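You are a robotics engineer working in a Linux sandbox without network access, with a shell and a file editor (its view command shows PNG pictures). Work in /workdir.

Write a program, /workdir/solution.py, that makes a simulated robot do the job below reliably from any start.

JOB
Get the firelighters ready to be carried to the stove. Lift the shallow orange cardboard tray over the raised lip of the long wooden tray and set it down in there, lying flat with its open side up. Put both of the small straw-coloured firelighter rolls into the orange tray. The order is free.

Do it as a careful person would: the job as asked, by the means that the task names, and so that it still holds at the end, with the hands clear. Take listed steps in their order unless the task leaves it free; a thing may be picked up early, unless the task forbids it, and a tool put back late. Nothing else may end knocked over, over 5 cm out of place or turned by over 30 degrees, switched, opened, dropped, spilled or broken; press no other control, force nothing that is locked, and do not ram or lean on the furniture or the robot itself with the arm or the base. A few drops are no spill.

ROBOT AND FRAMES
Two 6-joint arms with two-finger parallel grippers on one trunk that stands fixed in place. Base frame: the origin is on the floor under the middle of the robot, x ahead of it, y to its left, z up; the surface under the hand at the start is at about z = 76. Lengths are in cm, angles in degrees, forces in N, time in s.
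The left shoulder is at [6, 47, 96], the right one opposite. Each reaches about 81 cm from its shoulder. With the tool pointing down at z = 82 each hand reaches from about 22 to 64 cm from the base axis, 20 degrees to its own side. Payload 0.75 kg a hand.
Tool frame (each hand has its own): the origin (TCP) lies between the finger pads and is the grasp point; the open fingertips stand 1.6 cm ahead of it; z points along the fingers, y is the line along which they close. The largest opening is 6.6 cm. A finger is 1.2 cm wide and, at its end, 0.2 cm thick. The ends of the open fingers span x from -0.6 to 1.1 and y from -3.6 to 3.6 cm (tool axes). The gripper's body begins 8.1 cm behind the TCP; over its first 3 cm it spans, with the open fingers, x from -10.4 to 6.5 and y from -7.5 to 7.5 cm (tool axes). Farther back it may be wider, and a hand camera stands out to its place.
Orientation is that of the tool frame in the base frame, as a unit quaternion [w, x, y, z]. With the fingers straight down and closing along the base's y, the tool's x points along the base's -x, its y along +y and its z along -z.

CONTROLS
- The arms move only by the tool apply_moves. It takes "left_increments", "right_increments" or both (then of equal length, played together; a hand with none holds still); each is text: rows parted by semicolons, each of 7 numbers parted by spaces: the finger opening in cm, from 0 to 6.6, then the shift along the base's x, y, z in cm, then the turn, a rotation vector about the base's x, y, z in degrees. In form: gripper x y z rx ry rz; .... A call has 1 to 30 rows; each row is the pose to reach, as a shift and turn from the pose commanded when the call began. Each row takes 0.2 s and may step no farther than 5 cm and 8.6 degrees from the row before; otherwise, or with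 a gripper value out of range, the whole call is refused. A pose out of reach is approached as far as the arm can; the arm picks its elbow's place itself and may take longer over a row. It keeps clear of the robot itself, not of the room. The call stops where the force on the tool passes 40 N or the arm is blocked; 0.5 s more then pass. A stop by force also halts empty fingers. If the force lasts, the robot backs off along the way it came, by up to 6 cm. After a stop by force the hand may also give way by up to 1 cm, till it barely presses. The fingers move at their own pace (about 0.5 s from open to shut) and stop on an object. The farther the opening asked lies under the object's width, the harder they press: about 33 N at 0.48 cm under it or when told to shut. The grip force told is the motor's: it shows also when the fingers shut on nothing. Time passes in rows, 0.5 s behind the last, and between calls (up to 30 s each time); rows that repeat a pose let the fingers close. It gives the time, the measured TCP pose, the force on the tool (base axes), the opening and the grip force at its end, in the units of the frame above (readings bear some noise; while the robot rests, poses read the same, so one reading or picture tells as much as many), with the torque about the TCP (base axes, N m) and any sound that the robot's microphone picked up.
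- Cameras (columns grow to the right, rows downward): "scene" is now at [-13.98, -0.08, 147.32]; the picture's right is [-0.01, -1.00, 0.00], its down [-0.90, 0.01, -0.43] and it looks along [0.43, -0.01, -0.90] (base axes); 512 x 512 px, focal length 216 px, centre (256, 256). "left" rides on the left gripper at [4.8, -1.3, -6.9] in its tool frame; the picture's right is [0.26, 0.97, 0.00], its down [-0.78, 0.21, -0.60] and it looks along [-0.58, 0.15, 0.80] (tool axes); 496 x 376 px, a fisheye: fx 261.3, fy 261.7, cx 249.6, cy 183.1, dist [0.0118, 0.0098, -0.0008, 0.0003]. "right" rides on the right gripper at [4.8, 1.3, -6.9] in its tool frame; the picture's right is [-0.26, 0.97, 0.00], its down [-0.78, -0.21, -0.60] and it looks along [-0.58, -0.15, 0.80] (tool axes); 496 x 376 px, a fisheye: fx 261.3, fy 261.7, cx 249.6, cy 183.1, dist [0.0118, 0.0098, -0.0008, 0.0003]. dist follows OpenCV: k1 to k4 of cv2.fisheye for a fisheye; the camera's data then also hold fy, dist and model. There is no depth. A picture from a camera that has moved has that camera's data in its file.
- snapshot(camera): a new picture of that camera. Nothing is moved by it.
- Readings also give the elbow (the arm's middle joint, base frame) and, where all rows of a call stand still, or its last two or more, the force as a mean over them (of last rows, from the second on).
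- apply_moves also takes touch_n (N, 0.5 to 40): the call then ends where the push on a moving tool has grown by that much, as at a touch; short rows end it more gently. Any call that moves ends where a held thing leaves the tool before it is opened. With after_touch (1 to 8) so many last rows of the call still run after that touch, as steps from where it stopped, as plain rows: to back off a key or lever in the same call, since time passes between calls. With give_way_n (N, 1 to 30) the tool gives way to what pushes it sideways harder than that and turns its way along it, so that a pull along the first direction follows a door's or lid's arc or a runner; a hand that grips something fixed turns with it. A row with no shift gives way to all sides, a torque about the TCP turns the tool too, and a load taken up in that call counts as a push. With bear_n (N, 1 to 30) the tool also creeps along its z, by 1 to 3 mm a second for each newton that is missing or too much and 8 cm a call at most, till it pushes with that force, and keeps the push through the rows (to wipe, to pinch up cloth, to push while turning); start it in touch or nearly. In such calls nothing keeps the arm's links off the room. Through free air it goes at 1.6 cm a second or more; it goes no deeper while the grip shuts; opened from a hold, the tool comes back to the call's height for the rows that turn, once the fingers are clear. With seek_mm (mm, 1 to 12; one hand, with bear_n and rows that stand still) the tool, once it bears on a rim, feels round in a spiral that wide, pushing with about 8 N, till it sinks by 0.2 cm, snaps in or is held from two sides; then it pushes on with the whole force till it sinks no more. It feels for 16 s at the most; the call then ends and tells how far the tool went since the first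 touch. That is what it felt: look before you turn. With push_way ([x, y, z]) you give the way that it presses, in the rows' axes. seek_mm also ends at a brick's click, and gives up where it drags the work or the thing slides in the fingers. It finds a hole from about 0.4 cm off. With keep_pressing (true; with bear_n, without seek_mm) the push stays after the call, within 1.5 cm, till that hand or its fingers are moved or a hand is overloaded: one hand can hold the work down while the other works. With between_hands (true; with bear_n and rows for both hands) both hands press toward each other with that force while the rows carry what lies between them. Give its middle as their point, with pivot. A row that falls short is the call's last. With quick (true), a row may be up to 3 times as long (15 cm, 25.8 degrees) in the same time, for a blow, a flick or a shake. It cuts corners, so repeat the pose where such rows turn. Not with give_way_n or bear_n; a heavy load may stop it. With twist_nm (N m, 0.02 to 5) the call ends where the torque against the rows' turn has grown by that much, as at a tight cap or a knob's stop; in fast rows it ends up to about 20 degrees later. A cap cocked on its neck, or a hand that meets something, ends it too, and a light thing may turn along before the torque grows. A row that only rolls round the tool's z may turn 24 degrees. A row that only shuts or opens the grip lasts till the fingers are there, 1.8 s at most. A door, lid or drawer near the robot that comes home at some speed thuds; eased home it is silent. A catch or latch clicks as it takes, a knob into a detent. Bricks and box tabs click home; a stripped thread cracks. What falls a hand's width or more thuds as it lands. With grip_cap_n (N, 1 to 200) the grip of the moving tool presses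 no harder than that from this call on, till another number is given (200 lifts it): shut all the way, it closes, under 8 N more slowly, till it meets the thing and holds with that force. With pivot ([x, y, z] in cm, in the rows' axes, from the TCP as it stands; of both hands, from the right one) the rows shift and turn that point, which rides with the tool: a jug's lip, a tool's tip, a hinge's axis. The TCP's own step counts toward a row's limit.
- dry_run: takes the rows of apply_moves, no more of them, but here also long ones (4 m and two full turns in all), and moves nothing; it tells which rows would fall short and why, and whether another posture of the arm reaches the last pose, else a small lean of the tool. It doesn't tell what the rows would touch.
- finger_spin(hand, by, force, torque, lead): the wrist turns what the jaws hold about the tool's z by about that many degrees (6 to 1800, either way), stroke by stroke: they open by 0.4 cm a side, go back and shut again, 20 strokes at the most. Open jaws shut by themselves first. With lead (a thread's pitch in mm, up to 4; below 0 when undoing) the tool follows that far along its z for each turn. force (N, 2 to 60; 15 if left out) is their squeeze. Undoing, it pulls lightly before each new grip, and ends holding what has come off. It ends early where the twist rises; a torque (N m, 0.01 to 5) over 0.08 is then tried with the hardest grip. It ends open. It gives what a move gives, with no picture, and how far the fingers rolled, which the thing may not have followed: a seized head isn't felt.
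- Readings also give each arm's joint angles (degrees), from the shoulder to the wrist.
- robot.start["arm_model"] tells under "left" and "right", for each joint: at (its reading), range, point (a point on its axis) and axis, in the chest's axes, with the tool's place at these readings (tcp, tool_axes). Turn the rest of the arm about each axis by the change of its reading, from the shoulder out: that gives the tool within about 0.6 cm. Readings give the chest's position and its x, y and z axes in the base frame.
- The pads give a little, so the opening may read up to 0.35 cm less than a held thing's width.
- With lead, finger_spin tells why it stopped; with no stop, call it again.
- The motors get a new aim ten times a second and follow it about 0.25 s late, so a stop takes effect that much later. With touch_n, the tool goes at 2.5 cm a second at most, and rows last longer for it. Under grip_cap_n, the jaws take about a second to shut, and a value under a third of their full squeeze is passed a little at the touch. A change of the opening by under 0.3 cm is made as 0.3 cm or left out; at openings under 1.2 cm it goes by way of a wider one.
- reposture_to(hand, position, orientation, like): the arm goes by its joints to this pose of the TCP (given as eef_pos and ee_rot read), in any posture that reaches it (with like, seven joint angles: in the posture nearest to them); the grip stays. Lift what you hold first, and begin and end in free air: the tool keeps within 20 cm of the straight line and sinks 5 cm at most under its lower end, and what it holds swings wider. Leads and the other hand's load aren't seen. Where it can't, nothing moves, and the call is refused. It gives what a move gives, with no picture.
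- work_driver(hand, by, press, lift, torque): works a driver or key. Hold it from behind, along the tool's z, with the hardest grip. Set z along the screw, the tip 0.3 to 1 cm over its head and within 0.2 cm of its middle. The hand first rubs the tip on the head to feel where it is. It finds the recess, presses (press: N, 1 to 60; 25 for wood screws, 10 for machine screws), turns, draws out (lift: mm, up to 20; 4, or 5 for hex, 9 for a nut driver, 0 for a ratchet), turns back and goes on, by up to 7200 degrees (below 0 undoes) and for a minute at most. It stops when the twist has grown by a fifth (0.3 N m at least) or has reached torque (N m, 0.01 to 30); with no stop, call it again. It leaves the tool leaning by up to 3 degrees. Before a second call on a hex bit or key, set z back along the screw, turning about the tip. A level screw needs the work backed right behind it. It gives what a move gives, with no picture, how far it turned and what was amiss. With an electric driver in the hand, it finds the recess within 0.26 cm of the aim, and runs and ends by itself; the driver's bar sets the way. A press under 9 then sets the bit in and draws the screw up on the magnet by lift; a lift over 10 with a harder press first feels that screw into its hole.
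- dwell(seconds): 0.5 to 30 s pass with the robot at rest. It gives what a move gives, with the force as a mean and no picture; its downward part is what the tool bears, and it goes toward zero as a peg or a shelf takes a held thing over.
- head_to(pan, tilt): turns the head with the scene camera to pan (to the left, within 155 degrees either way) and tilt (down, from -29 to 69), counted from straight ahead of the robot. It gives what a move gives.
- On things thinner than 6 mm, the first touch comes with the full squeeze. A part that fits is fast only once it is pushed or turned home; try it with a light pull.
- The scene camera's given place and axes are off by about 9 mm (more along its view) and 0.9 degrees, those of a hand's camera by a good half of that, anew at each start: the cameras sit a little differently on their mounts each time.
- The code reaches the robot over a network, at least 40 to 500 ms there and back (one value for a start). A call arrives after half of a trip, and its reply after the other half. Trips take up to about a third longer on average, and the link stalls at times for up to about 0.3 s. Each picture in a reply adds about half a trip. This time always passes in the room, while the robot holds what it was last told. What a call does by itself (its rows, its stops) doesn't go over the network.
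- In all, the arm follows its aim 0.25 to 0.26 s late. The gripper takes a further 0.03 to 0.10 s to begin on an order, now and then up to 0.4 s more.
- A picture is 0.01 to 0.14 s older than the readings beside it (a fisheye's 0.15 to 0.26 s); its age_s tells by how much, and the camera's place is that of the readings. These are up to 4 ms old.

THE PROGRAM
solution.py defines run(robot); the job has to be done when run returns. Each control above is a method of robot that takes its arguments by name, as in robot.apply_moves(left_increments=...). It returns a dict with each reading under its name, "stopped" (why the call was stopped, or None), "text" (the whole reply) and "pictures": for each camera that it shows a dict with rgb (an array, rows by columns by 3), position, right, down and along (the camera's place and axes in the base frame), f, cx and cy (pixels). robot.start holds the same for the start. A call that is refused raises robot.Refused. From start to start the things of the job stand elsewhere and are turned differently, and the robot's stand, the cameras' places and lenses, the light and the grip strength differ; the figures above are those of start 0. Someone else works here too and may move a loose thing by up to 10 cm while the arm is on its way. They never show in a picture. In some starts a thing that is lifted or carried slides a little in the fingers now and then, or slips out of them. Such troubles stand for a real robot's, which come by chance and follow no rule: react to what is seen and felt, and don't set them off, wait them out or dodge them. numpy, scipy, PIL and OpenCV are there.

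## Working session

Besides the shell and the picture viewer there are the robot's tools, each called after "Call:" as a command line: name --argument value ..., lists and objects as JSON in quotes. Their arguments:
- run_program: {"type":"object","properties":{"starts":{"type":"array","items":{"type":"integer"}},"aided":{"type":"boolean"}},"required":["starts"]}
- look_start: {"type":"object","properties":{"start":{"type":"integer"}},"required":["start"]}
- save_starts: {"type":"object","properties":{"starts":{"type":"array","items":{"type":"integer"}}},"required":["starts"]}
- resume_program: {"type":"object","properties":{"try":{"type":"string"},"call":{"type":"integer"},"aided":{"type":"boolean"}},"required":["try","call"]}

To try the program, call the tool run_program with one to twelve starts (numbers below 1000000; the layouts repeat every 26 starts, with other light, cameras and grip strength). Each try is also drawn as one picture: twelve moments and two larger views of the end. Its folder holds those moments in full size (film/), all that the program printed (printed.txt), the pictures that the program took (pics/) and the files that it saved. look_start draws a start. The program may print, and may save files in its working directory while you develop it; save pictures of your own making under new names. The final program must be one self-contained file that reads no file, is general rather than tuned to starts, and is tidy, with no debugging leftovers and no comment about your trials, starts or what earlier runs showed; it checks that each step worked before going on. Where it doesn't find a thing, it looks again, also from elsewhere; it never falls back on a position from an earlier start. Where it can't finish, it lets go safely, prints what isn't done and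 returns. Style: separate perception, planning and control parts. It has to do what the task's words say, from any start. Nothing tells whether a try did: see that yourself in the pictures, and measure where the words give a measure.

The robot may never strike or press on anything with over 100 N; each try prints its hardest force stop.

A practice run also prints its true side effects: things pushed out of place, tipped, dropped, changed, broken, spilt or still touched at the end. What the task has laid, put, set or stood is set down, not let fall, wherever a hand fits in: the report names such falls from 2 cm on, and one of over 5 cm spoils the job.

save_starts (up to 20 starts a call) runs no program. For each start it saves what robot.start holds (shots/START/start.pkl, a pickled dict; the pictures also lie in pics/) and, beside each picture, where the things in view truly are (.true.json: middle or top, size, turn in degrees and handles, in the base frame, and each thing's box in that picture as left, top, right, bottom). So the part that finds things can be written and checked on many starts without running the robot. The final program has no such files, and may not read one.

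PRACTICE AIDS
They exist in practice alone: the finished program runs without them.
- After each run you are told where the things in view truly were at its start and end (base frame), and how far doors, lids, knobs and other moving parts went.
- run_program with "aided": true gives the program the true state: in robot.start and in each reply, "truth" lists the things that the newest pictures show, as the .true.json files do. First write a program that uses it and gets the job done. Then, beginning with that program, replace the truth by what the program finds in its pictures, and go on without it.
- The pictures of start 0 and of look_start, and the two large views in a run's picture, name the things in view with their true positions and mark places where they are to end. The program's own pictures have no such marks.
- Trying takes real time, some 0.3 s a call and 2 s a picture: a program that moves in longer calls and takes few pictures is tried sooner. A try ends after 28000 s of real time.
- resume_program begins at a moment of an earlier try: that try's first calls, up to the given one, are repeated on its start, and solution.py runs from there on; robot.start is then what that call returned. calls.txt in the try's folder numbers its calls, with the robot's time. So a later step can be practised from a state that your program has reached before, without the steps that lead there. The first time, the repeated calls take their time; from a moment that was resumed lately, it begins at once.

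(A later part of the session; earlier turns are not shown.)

View /workdir/v/ends.png

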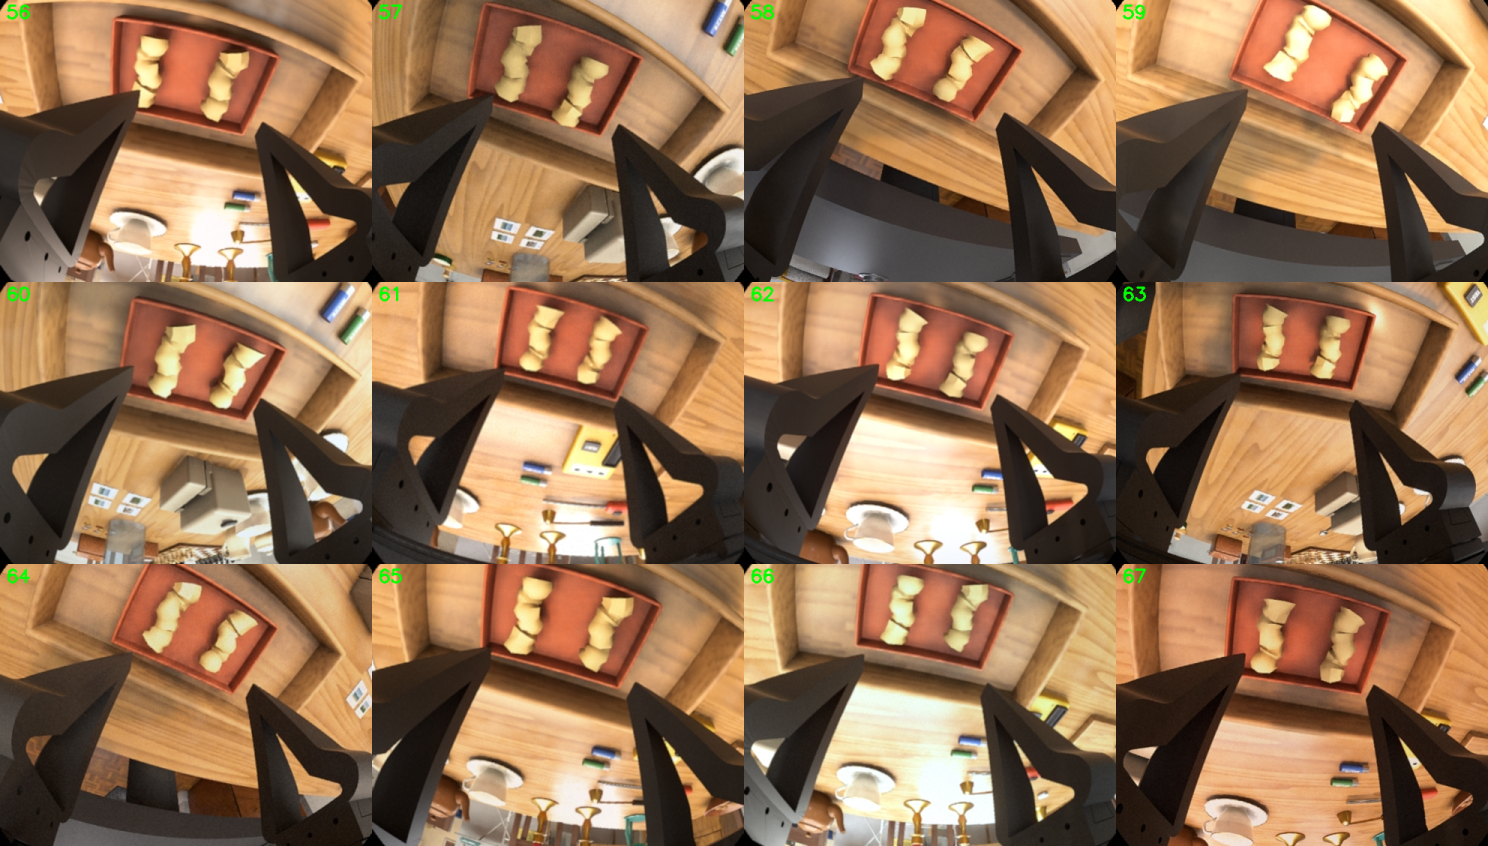

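Call:
run_program --starts '[68,69,70,71,72,73,74,75,76,77,78,79]'

```text
start 68: the program ran to its end; ended at 279 s after 132 calls; force stops 0; side effects: none; picture: runs/020_start68/film.png
truly, at the start (base frame, cm): firelighter carton middle [39.4, -14.9, 77.0], turned -62.0 degrees; kindling tray middle [42.6, 15.0, 78.5], turned 92.0 degrees; firelighter middle [31.8, -3.8, 77.3], turned -3.0 degrees; firelighter middle [23.8, 12.0, 77.3], turned -75.0 degrees; photo slide middle [50.0, -20.0, 76.1], turned -89.0 degrees; photo slide middle [50.0, -13.5, 76.1], turned -90.0 degrees; money jar lid middle [59.9, -32.0, 89.8], turned to -0.0 degrees (shut 0.0, open 110.0); money jar zero button middle [63.0, -32.0, 90.9], slid to -0.0 (shut 0.0, open 0.2); photo slide middle [57.0, -20.0, 76.1], turned -87.0 degrees; photo slide middle [57.0, -13.5, 76.1], turned -92.0 degrees; counting money jar middle [60.5, -32.0, 83.0], turned -90.0 degrees; coin middle [49.0, -41.0, 76.1], turned -30.0 degrees; coin middle [53.0, -41.0, 76.1], turned -30.0 degrees; coin middle [49.5, -44.6, 76.1], turned -30.0 degrees; slide viewer middle [64.3, 0.0, 80.2], turned 90.0 degrees; coin middle [57.1, -41.0, 76.1], turned -30.0 degrees
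truly, at the end (base frame, cm): firelighter carton middle [42.5, 16.4, 77.8], turned 90.0 degrees; kindling tray middle [42.6, 15.0, 78.5], turned 92.0 degrees; firelighter middle [42.0, 12.9, 78.5], turned -1.0 degrees; firelighter middle [42.2, 19.1, 78.5], turned 0.0 degrees; tin of metal polish middle [31.0, -59.0, 77.1], turned -90.0 degrees; coin middle [49.0, -41.0, 76.1], turned -30.0 degrees; coin middle [49.5, -44.6, 76.1], turned -30.0 degrees; coin middle [48.5, -48.2, 76.1], turned -30.0 degrees; money jar lid middle [59.9, -32.0, 89.8], turned to -0.0 degrees (shut 0.0, open 110.0); battery tester middle [54.0, 40.0, 77.3], turned -90.0 degrees; coin middle [53.0, -41.0, 76.1], turned -30.0 degrees; coin middle [53.8, -44.6, 76.1], turned -30.0 degrees; coin middle [52.9, -48.2, 76.1], turned -30.0 degrees; money jar zero button middle [63.0, -32.0, 90.9], slid to -0.0 (shut 0.0, open 0.2); photo slide middle [50.0, -20.0, 76.1], turned -89.0 degrees; counting money jar middle [60.5, -32.0, 83.0], turned -90.0 degrees
truly, parts that move: money jar lid turns from 0 (shut) to 110 (open) degrees: -0 at the start, -0 to -0 on the way, -0 at the end; money jar zero button slides from 0 (shut) to 2 (open) mm: -0 at the start, -0 to -0 on the way, -0 at the end; music box lid turns from 0 (shut) to 95 (open) degrees: -0 at the start, -0 to -0 on the way, -0 at the end; slide viewer switch turns from 0 (shut) to 24 (open) degrees: -0 at the start, -0 to -0 on the way, -0 at the end; battery tester button slides from 0 (shut) to 2 (open) mm: -0 at the start, -0 to -0 on the way, -0 at the end
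Looking again: the fingers did not get the orange tray
Looking again: the orange tray is not where it was expected
Done: the orange tray lies in the wooden tray with both rolls in it.

start 69: the program ran to its end; ended at 151 s after 91 calls; force stops 0; side effects: none; picture: runs/020_start69/film.png
truly, at the start (base frame, cm): firelighter carton middle [46.2, -12.3, 77.0], turned 91.0 degrees; kindling tray middle [48.0, 14.0, 78.5], turned 90.0 degrees; firelighter middle [27.8, -8.4, 77.3], turned -144.0 degrees; firelighter middle [30.2, 1.8, 77.3], turned 128.0 degrees; photo slide middle [55.0, -18.5, 76.1], turned -90.0 degrees; photo slide middle [55.0, -25.0, 76.1], turned -89.0 degrees; money jar lid middle [64.9, -37.0, 89.8], turned to -0.0 degrees (shut 0.0, open 110.0); money jar zero button middle [68.0, -37.0, 90.9], slid to -0.0 (shut 0.0, open 0.2); photo slide middle [62.0, -18.5, 76.1], turned -92.0 degrees; photo slide middle [62.0, -25.0, 76.1], turned -87.0 degrees; counting money jar middle [65.5, -37.0, 83.0], turned -90.0 degrees; coin middle [54.0, -46.0, 76.1], turned -30.0 degrees; battery tester button middle [57.0, 33.0, 78.4], slid to -0.0 (shut 0.0, open 0.2); slide viewer middle [69.3, -5.0, 80.2], turned 90.0 degrees; slide viewer switch middle [71.9, -2.5, 84.9], turned to -0.0 degrees (shut 0.0, open 24.0); coin middle [62.1, -46.0, 76.1], turned -30.0 degrees
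truly, at the end (base frame, cm): firelighter carton middle [47.3, 14.0, 77.8], turned 88.0 degrees; kindling tray middle [48.0, 14.0, 78.5], turned 90.0 degrees; firelighter middle [46.9, 11.0, 78.5], turned -2.0 degrees; firelighter middle [46.9, 16.9, 78.5], turned 177.0 degrees; tin of metal polish middle [36.0, -64.0, 77.1], turned -90.0 degrees; coin middle [54.0, -46.0, 76.1], turned -30.0 degrees; coin middle [54.5, -49.6, 76.1], turned -30.0 degrees; coin middle [53.5, -53.2, 76.1], turned -30.0 degrees; money jar lid middle [64.9, -37.0, 89.8], turned to -0.0 degrees (shut 0.0, open 110.0); photo slide middle [55.0, -25.0, 76.1], turned -89.0 degrees; lantern crank middle [38.0, 71.0, 79.4], turned to 0.0 degrees (shut 0.0, open 360.0); battery tester middle [59.0, 35.0, 77.3], turned -90.0 degrees; coin middle [58.0, -46.0, 76.1], turned -30.0 degrees
truly, parts that move: money jar lid turns from 0 (shut) to 110 (open) degrees: -0 at the start, -0 to -0 on the way, -0 at the end; money jar zero button slides from 0 (shut) to 2 (open) mm: -0 at the start, -0 to -0 on the way, -0 at the end; battery tester button slides from 0 (shut) to 2 (open) mm: -0 at the start, -0 to -0 on the way, -0 at the end; slide viewer switch turns from 0 (shut) to 24 (open) degrees: -0 at the start, -0 to -0 on the way, -0 at the end; lantern crank turns from 0 (shut) to 360 (open) degrees: 0 at the start, 0 to 0 on the way, 0 at the end; lighter trigger slides from 0 (shut) to 4 (open) mm: -0 at the start, -0 to -0 on the way, -0 at the end
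Done: the orange tray lies in the wooden tray with both rolls in it.

start 70: the program ran to its end; ended at 134 s after 68 calls; force stops 0; side effects: none; picture: runs/020_start70/film.png
truly, at the start (base frame, cm): firelighter carton middle [45.2, -7.2, 77.0], turned -104.0 degrees; kindling tray middle [50.8, 20.9, 78.5], turned -99.0 degrees; firelighter middle [29.9, -1.3, 77.3], turned -82.0 degrees; firelighter middle [34.1, 15.7, 77.3], turned -70.0 degrees; photo slide middle [55.0, -15.0, 76.1], turned -89.0 degrees; photo slide middle [55.0, -8.5, 76.1], turned -90.0 degrees; money jar lid middle [64.9, -27.0, 89.8], turned to -0.0 degrees (shut 0.0, open 110.0); battery tester button middle [57.0, 43.0, 78.4], slid to -0.0 (shut 0.0, open 0.2); money jar zero button middle [68.0, -27.0, 90.9], slid to -0.0 (shut 0.0, open 0.2); photo slide middle [62.0, -15.0, 76.1], turned -87.0 degrees; photo slide middle [62.0, -8.5, 76.1], turned -92.0 degrees; counting money jar middle [65.5, -27.0, 83.0], turned -90.0 degrees; battery tester middle [59.0, 45.0, 77.3], turned -90.0 degrees; coin middle [54.0, -36.0, 76.1], turned -30.0 degrees; rechargeable battery middle [66.0, 37.0, 76.7], turned -180.0 degrees
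truly, at the end (base frame, cm): firelighter carton middle [49.3, 20.9, 77.8], turned -101.0 degrees; kindling tray middle [50.8, 20.9, 78.5], turned -99.0 degrees; firelighter middle [49.8, 23.8, 78.5], turned -11.0 degrees; firelighter middle [48.8, 17.6, 78.5], turned -12.0 degrees; tin of metal polish middle [36.0, -54.0, 77.1], turned -90.0 degrees; coin middle [53.6, -43.2, 76.1], turned -30.0 degrees; coin middle [54.0, -36.0, 76.1], turned -30.0 degrees; felt polishing block middle [37.0, -67.0, 78.9], turned -90.0 degrees; coin middle [54.6, -39.6, 76.1], turned -30.0 degrees; battery tester button middle [57.0, 43.0, 78.4], slid to -0.0 (shut 0.0, open 0.2); coin middle [58.0, -36.0, 76.1], turned -30.0 degrees; battery tester middle [59.0, 45.0, 77.3], turned -90.0 degrees; coin middle [57.9, -43.2, 76.1], turned -30.0 degrees; music box lid middle [57.9, -58.0, 83.5], turned to -0.0 degrees (shut 0.0, open 95.0); coin middle [58.8, -39.6, 76.1], turned -30.0 degrees; money jar lid middle [64.9, -27.0, 89.8], turned to -0.0 degrees (shut 0.0, open 110.0)
truly, parts that move: money jar lid turns from 0 (shut) to 110 (open) degrees: -0 at the start, -0 to -0 on the way, -0 at the end; battery tester button slides from 0 (shut) to 2 (open) mm: -0 at the start, -0 to -0 on the way, -0 at the end; money jar zero button slides from 0 (shut) to 2 (open) mm: -0 at the start, -0 to -0 on the way, -0 at the end; music box lid turns from 0 (shut) to 95 (open) degrees: -0 at the start, -0 to -0 on the way, -0 at the end; slide viewer switch turns from 0 (shut) to 24 (open) degrees: -0 at the start, -0 to -0 on the way, -0 at the end; lighter trigger slides from 0 (shut) to 4 (open) mm: -0 at the start, -0 to -0 on the way, -0 at the end
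Done: the orange tray lies in the wooden tray with both rolls in it.

start 71: the program ran to its end; ended at 424 s after 243 calls; force stops 0; side effects: none; picture: runs/020_start71/film.png
truly, at the start (base frame, cm): firelighter carton middle [55.0, 0.8, 77.0], turned -40.0 degrees; kindling tray middle [46.7, 21.8, 78.5], turned -177.0 degrees; firelighter middle [41.7, -15.7, 77.3], turned -179.0 degrees; firelighter middle [43.3, 2.2, 77.3], turned -90.0 degrees; battery tester button middle [67.0, 33.0, 78.4], slid to -0.0 (shut 0.0, open 0.2); photo slide middle [65.0, -18.5, 76.1], turned -90.0 degrees; battery tester middle [69.0, 35.0, 77.3], turned -90.0 degrees; photo slide middle [65.0, -25.0, 76.1], turned -89.0 degrees
truly, at the end (base frame, cm): firelighter carton middle [44.9, 21.3, 77.8], turned 4.0 degrees; kindling tray middle [46.7, 21.8, 78.5], turned -177.0 degrees; firelighter middle [47.5, 21.9, 78.5], turned -85.0 degrees; firelighter middle [42.0, 21.0, 78.5], turned -87.0 degrees; tin of metal polish middle [46.0, -64.0, 77.1], turned -90.0 degrees
truly, parts that move: battery tester button slides from 0 (shut) to 2 (open) mm: -0 at the start, -0 to -0 on the way, -0 at the end; slide viewer switch turns from 0 (shut) to 24 (open) degrees: -0 at the start, -0 to -0 on the way, -0 at the end; money jar lid turns from 0 (shut) to 110 (open) degrees: -0 at the start, -0 to -0 on the way, -0 at the end; money jar zero button slides from 0 (shut) to 2 (open) mm: -0 at the start, -0 to -0 on the way, -0 at the end
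Looking again: the orange tray needs another grasp
Looking again: the orange tray needs another grasp
Looking again: the orange tray does not come to rest at its place
Looking again: the orange tray does not come to rest at its place
Looking again: the orange tray does not come to rest at its place
Looking again: the orange tray does not come to rest at its place
Done: the orange tray lies in the wooden tray with both rolls in it.

start 72: the program ran to its end; ended at 266 s after 134 calls; force stops 0; side effects: none; picture: runs/020_start72/film.png
truly, at the start (base frame, cm): firelighter carton middle [46.2, -15.5, 77.0], turned 84.0 degrees; kindling tray middle [45.6, 15.5, 78.5], turned 13.0 degrees; firelighter middle [33.7, -13.0, 77.3], turned 15.0 degrees; firelighter middle [28.4, -1.6, 77.3], turned -126.0 degrees; money jar lid middle [64.9, -37.0, 89.8], turned to -0.0 degrees (shut 0.0, open 110.0); money jar zero button middle [68.0, -37.0, 90.9], slid to -0.0 (shut 0.0, open 0.2); photo slide middle [55.0, -25.0, 76.1], turned -89.0 degrees; photo slide middle [55.0, -18.5, 76.1], turned -90.0 degrees; counting money jar middle [65.5, -37.0, 83.0], turned -90.0 degrees; photo slide middle [62.0, -25.0, 76.1], turned -87.0 degrees; coin middle [54.0, -46.0, 76.1], turned -30.0 degrees; photo slide middle [62.0, -18.5, 76.1], turned -92.0 degrees; coin middle [58.0, -46.0, 76.1], turned -30.0 degrees; coin middle [54.5, -49.6, 76.1], turned -30.0 degrees; coin middle [62.1, -46.0, 76.1], turned -30.0 degrees; coin middle [53.5, -53.2, 76.1], turned -30.0 degrees
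truly, at the end (base frame, cm): firelighter carton middle [43.6, 16.1, 77.8], turned 14.0 degrees; kindling tray middle [45.6, 15.5, 78.5], turned 13.0 degrees; firelighter middle [46.1, 16.9, 78.5], turned 103.0 degrees; firelighter middle [40.8, 15.1, 78.5], turned -78.0 degrees; tin of metal polish middle [36.0, -64.0, 77.1], turned -90.0 degrees; coin middle [54.0, -46.0, 76.1], turned -30.0 degrees; battery tester button middle [57.0, 33.0, 78.4], slid to -0.0 (shut 0.0, open 0.2); coin middle [54.5, -49.6, 76.1], turned -30.0 degrees; coin middle [53.5, -53.2, 76.1], turned -30.0 degrees; money jar lid middle [64.9, -37.0, 89.8], turned to -0.0 degrees (shut 0.0, open 110.0); lantern crank middle [38.0, 71.0, 79.4], turned to 0.0 degrees (shut 0.0, open 360.0); photo slide middle [55.0, -25.0, 76.1], turned -89.0 degrees; battery tester middle [59.0, 35.0, 77.3], turned -90.0 degrees; coin middle [58.0, -46.0, 76.1], turned -30.0 degrees
truly, parts that move: money jar lid turns from 0 (shut) to 110 (open) degrees: -0 at the start, -0 to -0 on the way, -0 at the end; money jar zero button slides from 0 (shut) to 2 (open) mm: -0 at the start, -0 to -0 on the way, -0 at the end; battery tester button slides from 0 (shut) to 2 (open) mm: -0 at the start, -0 to -0 on the way, -0 at the end; lantern crank turns from 0 (shut) to 360 (open) degrees: 0 at the start, 0 to 0 on the way, 0 at the end; slide viewer switch turns from 0 (shut) to 24 (open) degrees: -0 at the start, -0 to -0 on the way, -0 at the end
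Looking again: the orange tray is not where it was expected
Done: the orange tray lies in the wooden tray with both rolls in it.

start 73: the program ran to its end; ended at 157 s after 74 calls; force stops 0; side effects: none; picture: runs/020_start73/film.png
truly, at the start (base frame, cm): firelighter carton middle [38.8, -10.9, 77.0], turned -1.0 degrees; kindling tray middle [43.0, 14.0, 78.5], turned 90.0 degrees; firelighter middle [25.5, 3.8, 77.3], turned 13.0 degrees; firelighter middle [30.6, 14.1, 77.3], turned -97.0 degrees; photo slide middle [50.0, -18.5, 76.1], turned -90.0 degrees; photo slide middle [50.0, -25.0, 76.1], turned -89.0 degrees; photo slide middle [57.0, -18.5, 76.1], turned -92.0 degrees; battery tester button middle [52.0, 33.0, 78.4], slid to -0.0 (shut 0.0, open 0.2); photo slide middle [57.0, -25.0, 76.1], turned -87.0 degrees; slide viewer switch middle [66.9, -2.5, 84.9], turned to -0.0 degrees (shut 0.0, open 24.0); money jar lid middle [59.9, -37.0, 89.8], turned to -0.0 degrees (shut 0.0, open 110.0); slide viewer middle [64.3, -5.0, 80.2], turned 90.0 degrees; battery tester middle [54.0, 35.0, 77.3], turned -90.0 degrees; rechargeable battery middle [61.0, 27.0, 76.7], turned -180.0 degrees; counting money jar middle [60.5, -37.0, 83.0], turned -90.0 degrees; rechargeable battery middle [65.0, 27.0, 76.7], turned -180.0 degrees
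truly, at the end (base frame, cm): firelighter carton middle [42.9, 14.2, 77.8], turned 92.0 degrees; kindling tray middle [43.0, 14.0, 78.5], turned 90.0 degrees; firelighter middle [42.7, 11.6, 78.5], turned -179.0 degrees; firelighter middle [42.6, 17.9, 78.5], turned 2.0 degrees; tin of metal polish middle [31.0, -64.0, 77.1], turned -90.0 degrees; coin middle [49.0, -46.0, 76.1], turned -30.0 degrees; money jar lid middle [59.9, -37.0, 89.8], turned to -0.0 degrees (shut 0.0, open 110.0); coin middle [49.6, -49.6, 76.1], turned -30.0 degrees; coin middle [48.6, -53.2, 76.1], turned -30.0 degrees; battery tester middle [54.0, 35.0, 77.3], turned -90.0 degrees; photo slide middle [50.0, -25.0, 76.1], turned -89.0 degrees; coin middle [53.1, -46.0, 76.1], turned -30.0 degrees; money jar zero button middle [63.0, -37.0, 90.9], slid to -0.0 (shut 0.0, open 0.2); coin middle [53.8, -49.6, 76.1], turned -30.0 degrees; counting money jar middle [60.5, -37.0, 83.0], turned -90.0 degrees; coin middle [52.9, -53.2, 76.1], turned -30.0 degrees
truly, parts that move: battery tester button slides from 0 (shut) to 2 (open) mm: -0 at the start, -0 to -0 on the way, -0 at the end; slide viewer switch turns from 0 (shut) to 24 (open) degrees: -0 at the start, -0 to -0 on the way, -0 at the end; money jar lid turns from 0 (shut) to 110 (open) degrees: -0 at the start, -0 to -0 on the way, -0 at the end; lantern crank turns from 0 (shut) to 360 (open) degrees: 0 at the start, 0 to 0 on the way, 0 at the end; nutcracker lever turns from 0 (shut) to 61 (open) degrees: -0 at the start, -0 to -0 on the way, -0 at the end; money jar zero button slides from 0 (shut) to 2 (open) mm: -0 at the start, -0 to -0 on the way, -0 at the end
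Looking again: the orange tray is not where it was expected
Done: the orange tray lies in the wooden tray with both rolls in it.

start 74: the program ran to its end; ended at 119 s after 67 calls; force stops 0; side effects: none; picture: runs/020_start74/film.png
truly, at the start (base frame, cm): firelighter carton middle [37.2, -11.4, 77.0], turned -166.0 degrees; kindling tray middle [48.5, 17.4, 78.5], turned 94.0 degrees; firelighter middle [35.4, -1.8, 77.3], turned 13.0 degrees; firelighter middle [25.8, 9.4, 77.3], turned 176.0 degrees; photo slide middle [50.0, -13.5, 76.1], turned -90.0 degrees; photo slide middle [50.0, -20.0, 76.1], turned -89.0 degrees; battery tester button middle [52.0, 38.0, 78.4], slid to -0.0 (shut 0.0, open 0.2); photo slide middle [57.0, -13.5, 76.1], turned -92.0 degrees; money jar lid middle [59.9, -32.0, 89.8], turned to -0.0 degrees (shut 0.0, open 110.0); photo slide middle [57.0, -20.0, 76.1], turned -87.0 degrees; battery tester middle [54.0, 40.0, 77.3], turned -90.0 degrees; rechargeable battery middle [61.0, 32.0, 76.7], turned 180.0 degrees; money jar zero button middle [63.0, -32.0, 90.9], slid to -0.0 (shut 0.0, open 0.2); counting money jar middle [60.5, -32.0, 83.0], turned -90.0 degrees; slide viewer switch middle [66.9, 2.5, 84.9], turned to -0.0 degrees (shut 0.0, open 24.0); rechargeable battery middle [65.0, 32.0, 76.7], turned 180.0 degrees
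truly, at the end (base frame, cm): firelighter carton middle [46.9, 19.0, 77.8], turned -81.0 degrees; kindling tray middle [48.5, 17.4, 78.5], turned 94.0 degrees; firelighter middle [47.3, 16.3, 78.5], turned 9.0 degrees; firelighter middle [46.5, 21.9, 78.5], turned 8.0 degrees; tin of metal polish middle [31.0, -59.0, 77.1], turned -90.0 degrees; coin middle [49.0, -41.0, 76.1], turned -30.0 degrees; coin middle [49.5, -44.6, 76.1], turned -30.0 degrees; coin middle [48.5, -48.2, 76.1], turned -30.0 degrees; money jar lid middle [59.9, -32.0, 89.8], turned to -0.0 degrees (shut 0.0, open 110.0); coin middle [53.0, -41.0, 76.1], turned -30.0 degrees; battery tester middle [54.0, 40.0, 77.3], turned -90.0 degrees; coin middle [53.8, -44.6, 76.1], turned -30.0 degrees; coin middle [52.9, -48.2, 76.1], turned -30.0 degrees; money jar zero button middle [63.0, -32.0, 90.9], slid to -0.0 (shut 0.0, open 0.2); photo slide middle [50.0, -20.0, 76.1], turned -89.0 degrees; counting money jar middle [60.5, -32.0, 83.0], turned -90.0 degrees
truly, parts that move: battery tester button slides from 0 (shut) to 2 (open) mm: -0 at the start, -0 to -0 on the way, -0 at the end; money jar lid turns from 0 (shut) to 110 (open) degrees: -0 at the start, -0 to -0 on the way, -0 at the end; money jar zero button slides from 0 (shut) to 2 (open) mm: -0 at the start, -0 to -0 on the way, -0 at the end; slide viewer switch turns from 0 (shut) to 24 (open) degrees: -0 at the start, -0 to -0 on the way, -0 at the end; music box lid turns from 0 (shut) to 95 (open) degrees: -0 at the start, -0 to -0 on the way, -0 at the end; lighter trigger slides from 0 (shut) to 4 (open) mm: -0 at the start, -0 to -0 on the way, -0 at the end
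Done: the orange tray lies in the wooden tray with both rolls in it.

start 75: the program ran to its end; ended at 136 s after 74 calls; force stops 0; side effects: none; picture: runs/020_start75/film.png
truly, at the start (base frame, cm): firelighter carton middle [47.2, -14.6, 77.0], turned -1.0 degrees; kindling tray middle [43.0, 9.0, 78.5], turned 90.0 degrees; firelighter middle [27.7, -4.4, 77.3], turned 46.0 degrees; firelighter middle [31.1, 10.6, 77.3], turned -63.0 degrees; photo slide middle [50.0, -23.5, 76.1], turned -90.0 degrees; photo slide middle [50.0, -30.0, 76.1], turned -89.0 degrees; photo slide middle [57.0, -23.5, 76.1], turned -92.0 degrees; money jar lid middle [59.9, -42.0, 89.8], turned to -0.0 degrees (shut 0.0, open 110.0); photo slide middle [57.0, -30.0, 76.1], turned -87.0 degrees; money jar zero button middle [63.0, -42.0, 90.9], slid to -0.0 (shut 0.0, open 0.2); counting money jar middle [60.5, -42.0, 83.0], turned -90.0 degrees; slide viewer middle [64.3, -10.0, 80.2], turned 90.0 degrees; battery tester middle [54.0, 30.0, 77.3], turned -90.0 degrees; rechargeable battery middle [61.0, 22.0, 76.7], turned 180.0 degrees; coin middle [49.0, -51.0, 76.1], turned -30.0 degrees; coin middle [53.0, -51.0, 76.1], turned -30.0 degrees
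truly, at the end (base frame, cm): firelighter carton middle [42.8, 6.6, 77.8], turned -94.0 degrees; kindling tray middle [43.0, 9.0, 78.5], turned 90.0 degrees; firelighter middle [42.7, 9.8, 78.5], turned 177.0 degrees; firelighter middle [42.7, 3.4, 78.5], turned 177.0 degrees; money jar lid middle [59.9, -42.0, 89.8], turned to -0.0 degrees (shut 0.0, open 110.0); photo slide middle [50.0, -30.0, 76.1], turned -89.0 degrees; lantern crank middle [33.0, 66.0, 79.4], turned to 0.0 degrees (shut 0.0, open 360.0); coin middle [49.0, -51.0, 76.1], turned -30.0 degrees; photo slide middle [50.0, -23.5, 76.1], turned -90.0 degrees; coin middle [49.5, -54.6, 76.1], turned -30.0 degrees; battery tester middle [54.0, 30.0, 77.3], turned -90.0 degrees; tin of metal polish middle [31.0, -69.0, 77.1], turned -90.0 degrees; money jar zero button middle [63.0, -42.0, 90.9], slid to -0.0 (shut 0.0, open 0.2); coin middle [48.5, -58.2, 76.1], turned -30.0 degrees; coin middle [53.0, -51.0, 76.1], turned -30.0 degrees; wind-up lantern middle [33.0, 73.0, 86.9], turned -90.0 degrees
truly, parts that move: money jar lid turns from 0 (shut) to 110 (open) degrees: -0 at the start, -0 to -0 on the way, -0 at the end; money jar zero button slides from 0 (shut) to 2 (open) mm: -0 at the start, -0 to -0 on the way, -0 at the end; lantern crank turns from 0 (shut) to 360 (open) degrees: 0 at the start, 0 to 0 on the way, 0 at the end; nutcracker lever turns from 0 (shut) to 61 (open) degrees: -0 at the start, -0 to -0 on the way, -0 at the end; battery tester button slides from 0 (shut) to 2 (open) mm: -0 at the start, -0 to -0 on the way, -0 at the end; slide viewer switch turns from 0 (shut) to 24 (open) degrees: -0 at the start, -0 to -0 on the way, -0 at the end; lantern switch turns from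 0 (shut) to 24 (open) degrees: -0 at the start, -0 to -0 on the way, -0 at the end
Looking again: the orange tray is not where it was expected
Done: the orange tray lies in the wooden tray with both rolls in it.

start 76: the program ran to its end; ended at 176 s after 100 calls; force stops 0; side effects: none; picture: runs/020_start76/film.png
truly, at the start (base frame, cm): firelighter carton middle [47.5, -12.8, 77.0], turned 75.0 degrees; kindling tray middle [49.4, 19.8, 78.5], turned 175.0 degrees; firelighter middle [40.4, -0.3, 77.3], turned -72.0 degrees; firelighter middle [42.4, 6.9, 77.3], turned 169.0 degrees
truly, at the end (base frame, cm): firelighter carton middle [47.5, 20.1, 77.8], turned 175.0 degrees; kindling tray middle [49.4, 19.8, 78.5], turned 175.0 degrees; firelighter middle [50.6, 19.8, 78.5], turned -96.0 degrees; firelighter middle [44.6, 20.7, 78.5], turned 85.0 degrees; tin of metal polish middle [46.0, -64.0, 77.1], turned -90.0 degrees
truly, parts that move: battery tester button slides from 0 (shut) to 2 (open) mm: -0 at the start, -0 to -0 on the way, -0 at the end; slide viewer switch turns from 0 (shut) to 24 (open) degrees: -0 at the start, -0 to -0 on the way, -0 at the end; money jar lid turns from 0 (shut) to 110 (open) degrees: -0 at the start, -0 to -0 on the way, -0 at the end; money jar zero button slides from 0 (shut) to 2 (open) mm: -0 at the start, -0 to -0 on the way, -0 at the end; lighter trigger slides from 0 (shut) to 4 (open) mm: -0 at the start, -0 to -0 on the way, -0 at the end
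Looking again: the orange tray needs another grasp
Looking again: the orange tray is not where it was expected
Done: the orange tray lies in the wooden tray with both rolls in it.

start 77: the program ran to its end; ended at 158 s after 94 calls; force stops 0; side effects: none; picture: runs/020_start77/film.png
truly, at the start (base frame, cm): firelighter carton middle [40.8, -14.5, 77.0], turned -51.0 degrees; kindling tray middle [49.1, 12.1, 78.5], turned -102.0 degrees; firelighter middle [29.3, -8.5, 77.3], turned -97.0 degrees; firelighter middle [29.1, 0.8, 77.3], turned 99.0 degrees; photo slide middle [55.0, -25.0, 76.1], turned -89.0 degrees; photo slide middle [55.0, -18.5, 76.1], turned -90.0 degrees; money jar lid middle [64.9, -37.0, 89.8], turned to -0.0 degrees (shut 0.0, open 110.0); battery tester button middle [57.0, 33.0, 78.4], slid to -0.0 (shut 0.0, open 0.2); money jar zero button middle [68.0, -37.0, 90.9], slid to -0.0 (shut 0.0, open 0.2); photo slide middle [62.0, -25.0, 76.1], turned -87.0 degrees; photo slide middle [62.0, -18.5, 76.1], turned -92.0 degrees; battery tester middle [59.0, 35.0, 77.3], turned -90.0 degrees; counting money jar middle [65.5, -37.0, 83.0], turned -90.0 degrees; coin middle [54.0, -46.0, 76.1], turned -30.0 degrees; rechargeable battery middle [66.0, 27.0, 76.7], turned -180.0 degrees; slide viewer switch middle [71.9, -2.5, 84.9], turned to -0.0 degrees (shut 0.0, open 24.0)
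truly, at the end (base frame, cm): firelighter carton middle [47.8, 12.9, 77.8], turned -105.0 degrees; kindling tray middle [49.1, 12.1, 78.5], turned -102.0 degrees; firelighter middle [48.2, 15.8, 78.5], turned -14.0 degrees; firelighter middle [46.6, 10.1, 78.5], turned 165.0 degrees; tin of metal polish middle [36.0, -64.0, 77.1], turned -90.0 degrees; coin middle [54.0, -46.0, 76.1], turned -30.0 degrees; battery tester button middle [57.0, 33.0, 78.4], slid to -0.0 (shut 0.0, open 0.2); coin middle [54.6, -49.6, 76.1], turned -30.0 degrees; coin middle [53.6, -53.2, 76.1], turned -30.0 degrees; money jar lid middle [64.9, -37.0, 89.8], turned to -0.0 degrees (shut 0.0, open 110.0); photo slide middle [55.0, -25.0, 76.1], turned -89.0 degrees; lantern crank middle [38.0, 71.1, 79.4], turned to 0.0 degrees (shut 0.0, open 360.0); battery tester middle [59.0, 35.0, 77.3], turned -90.0 degrees; coin middle [58.1, -46.0, 76.1], turned -30.0 degrees
truly, parts that move: money jar lid turns from 0 (shut) to 110 (open) degrees: -0 at the start, -0 to -0 on the way, -0 at the end; battery tester button slides from 0 (shut) to 2 (open) mm: -0 at the start, -0 to -0 on the way, -0 at the end; money jar zero button slides from 0 (shut) to 2 (open) mm: -0 at the start, -0 to -0 on the way, -0 at the end; slide viewer switch turns from 0 (shut) to 24 (open) degrees: -0 at the start, -0 to -0 on the way, -0 at the end; lantern crank turns from 0 (shut) to 360 (open) degrees: 0 at the start, 0 to 0 on the way, 0 at the end; lighter trigger slides from 0 (shut) to 4 (open) mm: -0 at the start, -0 to -0 on the way, -0 at the end
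Looking again: the orange tray is not where it was expected
Done: the orange tray lies in the wooden tray with both rolls in it.

start 78: the program ran to its end; ended at 208 s after 115 calls; force stops 0; side effects: none; picture: runs/020_start78/film.png
truly, at the start (base frame, cm): firelighter carton middle [37.9, -13.1, 77.0], turned 138.0 degrees; kindling tray middle [43.9, 15.3, 78.5], turned 73.0 degrees; firelighter middle [25.7, -3.2, 77.3], turned -114.0 degrees; firelighter middle [27.4, 7.5, 77.3], turned 9.0 degrees; photo slide middle [50.0, -13.5, 76.1], turned -90.0 degrees; photo slide middle [50.0, -20.0, 76.1], turned -89.0 degrees; photo slide middle [57.0, -13.5, 76.1], turned -92.0 degrees; money jar lid middle [59.9, -32.0, 89.8], turned to -0.0 degrees (shut 0.0, open 110.0); photo slide middle [57.0, -20.0, 76.1], turned -87.0 degrees; money jar zero button middle [63.0, -32.0, 90.9], slid to -0.0 (shut 0.0, open 0.2); counting money jar middle [60.5, -32.0, 83.0], turned -90.0 degrees; slide viewer switch middle [66.9, 2.5, 84.9], turned to -0.0 degrees (shut 0.0, open 24.0); battery tester button middle [52.0, 38.0, 78.4], slid to -0.0 (shut 0.0, open 0.2); slide viewer middle [64.3, 0.0, 80.2], turned 90.0 degrees; coin middle [49.0, -41.0, 76.1], turned -30.0 degrees; rechargeable battery middle [61.0, 32.0, 76.7], turned 180.0 degrees
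truly, at the end (base frame, cm): firelighter carton middle [43.4, 15.2, 77.8], turned -108.0 degrees; kindling tray middle [43.9, 15.3, 78.5], turned 73.0 degrees; firelighter middle [41.9, 12.6, 78.5], turned -18.0 degrees; firelighter middle [43.7, 18.2, 78.5], turned 163.0 degrees; tin of metal polish middle [31.0, -59.0, 77.1], turned -90.0 degrees; battery tester button middle [52.0, 38.0, 78.4], slid to -0.0 (shut 0.0, open 0.2); coin middle [49.0, -41.0, 76.1], turned -30.0 degrees; coin middle [49.5, -44.6, 76.1], turned -30.0 degrees; coin middle [48.5, -48.2, 76.1], turned -30.0 degrees; money jar lid middle [59.9, -32.0, 89.8], turned to -0.0 degrees (shut 0.0, open 110.0); battery tester middle [54.0, 40.0, 77.3], turned -90.0 degrees; coin middle [53.0, -41.0, 76.1], turned -30.0 degrees; coin middle [53.8, -44.6, 76.1], turned -30.0 degrees; coin middle [52.9, -48.2, 76.1], turned -30.0 degrees; money jar zero button middle [63.0, -32.0, 90.9], slid to -0.0 (shut 0.0, open 0.2); photo slide middle [50.0, -20.0, 76.1], turned -89.0 degrees
truly, parts that move: money jar lid turns from 0 (shut) to 110 (open) degrees: -0 at the start, -0 to -0 on the way, -0 at the end; money jar zero button slides from 0 (shut) to 2 (open) mm: -0 at the start, -0 to -0 on the way, -0 at the end; slide viewer switch turns from 0 (shut) to 24 (open) degrees: -0 at the start, -0 to -0 on the way, -0 at the end; battery tester button slides from 0 (shut) to 2 (open) mm: -0 at the start, -0 to -0 on the way, -0 at the end; music box lid turns from 0 (shut) to 95 (open) degrees: -0 at the start, -0 to -0 on the way, -0 at the end
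Done: the orange tray lies in the wooden tray with both rolls in it.

start 79: the program ran to its end; ended at 115 s after 66 calls; force stops 0; side effects: none; picture: runs/020_start79/film.png
truly, at the start (base frame, cm): firelighter carton middle [43.0, -5.0, 77.0], turned -180.0 degrees; kindling tray middle [45.0, 17.0, 78.5], turned 84.0 degrees; firelighter middle [31.7, -9.9, 77.3], turned 110.0 degrees; firelighter middle [29.5, 9.3, 77.3], turned -144.0 degrees; photo slide middle [50.0, -13.5, 76.1], turned -90.0 degrees; photo slide middle [50.0, -20.0, 76.1], turned -89.0 degrees; money jar lid middle [59.9, -32.0, 89.8], turned to -0.0 degrees (shut 0.0, open 110.0); photo slide middle [57.0, -13.5, 76.1], turned -92.0 degrees; photo slide middle [57.0, -20.0, 76.1], turned -87.0 degrees; money jar zero button middle [63.0, -32.0, 90.9], slid to -0.0 (shut 0.0, open 0.2); counting money jar middle [60.5, -32.0, 83.0], turned -90.0 degrees; slide viewer switch middle [66.9, 2.5, 84.9], turned to -0.0 degrees (shut 0.0, open 24.0); slide viewer middle [64.3, 0.0, 80.2], turned 90.0 degrees; battery tester button middle [52.0, 38.0, 78.4], slid to -0.0 (shut 0.0, open 0.2); coin middle [49.0, -41.0, 76.1], turned -30.0 degrees; coin middle [53.0, -41.0, 76.1], turned -30.0 degrees
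truly, at the end (base frame, cm): firelighter carton middle [44.9, 17.1, 77.8], turned -98.0 degrees; kindling tray middle [45.0, 17.0, 78.5], turned 84.0 degrees; firelighter middle [44.9, 14.1, 78.5], turned 172.0 degrees; firelighter middle [45.0, 20.3, 78.5], turned -8.0 degrees; tin of metal polish middle [31.0, -59.0, 77.1], turned -90.0 degrees; battery tester button middle [52.0, 38.0, 78.4], slid to -0.0 (shut 0.0, open 0.2); coin middle [49.0, -41.0, 76.1], turned -30.0 degrees; coin middle [49.6, -44.6, 76.1], turned -30.0 degrees; coin middle [48.6, -48.2, 76.1], turned -30.0 degrees; money jar lid middle [59.9, -32.0, 89.8], turned to -0.0 degrees (shut 0.0, open 110.0); battery tester middle [54.0, 40.0, 77.3], turned -90.0 degrees; coin middle [53.0, -41.0, 76.1], turned -30.0 degrees; coin middle [53.8, -44.6, 76.1], turned -30.0 degrees; coin middle [52.9, -48.2, 76.1], turned -30.0 degrees; money jar zero button middle [63.0, -32.0, 90.9], slid to -0.0 (shut 0.0, open 0.2); photo slide middle [50.0, -20.0, 76.1], turned -89.0 degrees
truly, parts that move: money jar lid turns from 0 (shut) to 110 (open) degrees: -0 at the start, -0 to -0 on the way, -0 at the end; money jar zero button slides from 0 (shut) to 2 (open) mm: -0 at the start, -0 to -0 on the way, -0 at the end; slide viewer switch turns from 0 (shut) to 24 (open) degrees: -0 at the start, -0 to -0 on the way, -0 at the end; battery tester button slides from 0 (shut) to 2 (open) mm: -0 at the start, -0 to -0 on the way, -0 at the end; music box lid turns from 0 (shut) to 95 (open) degrees: -0 at the start, -0 to -0 on the way, -0 at the end
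Done: the orange tray lies in the wooden tray with both rolls in it.
```

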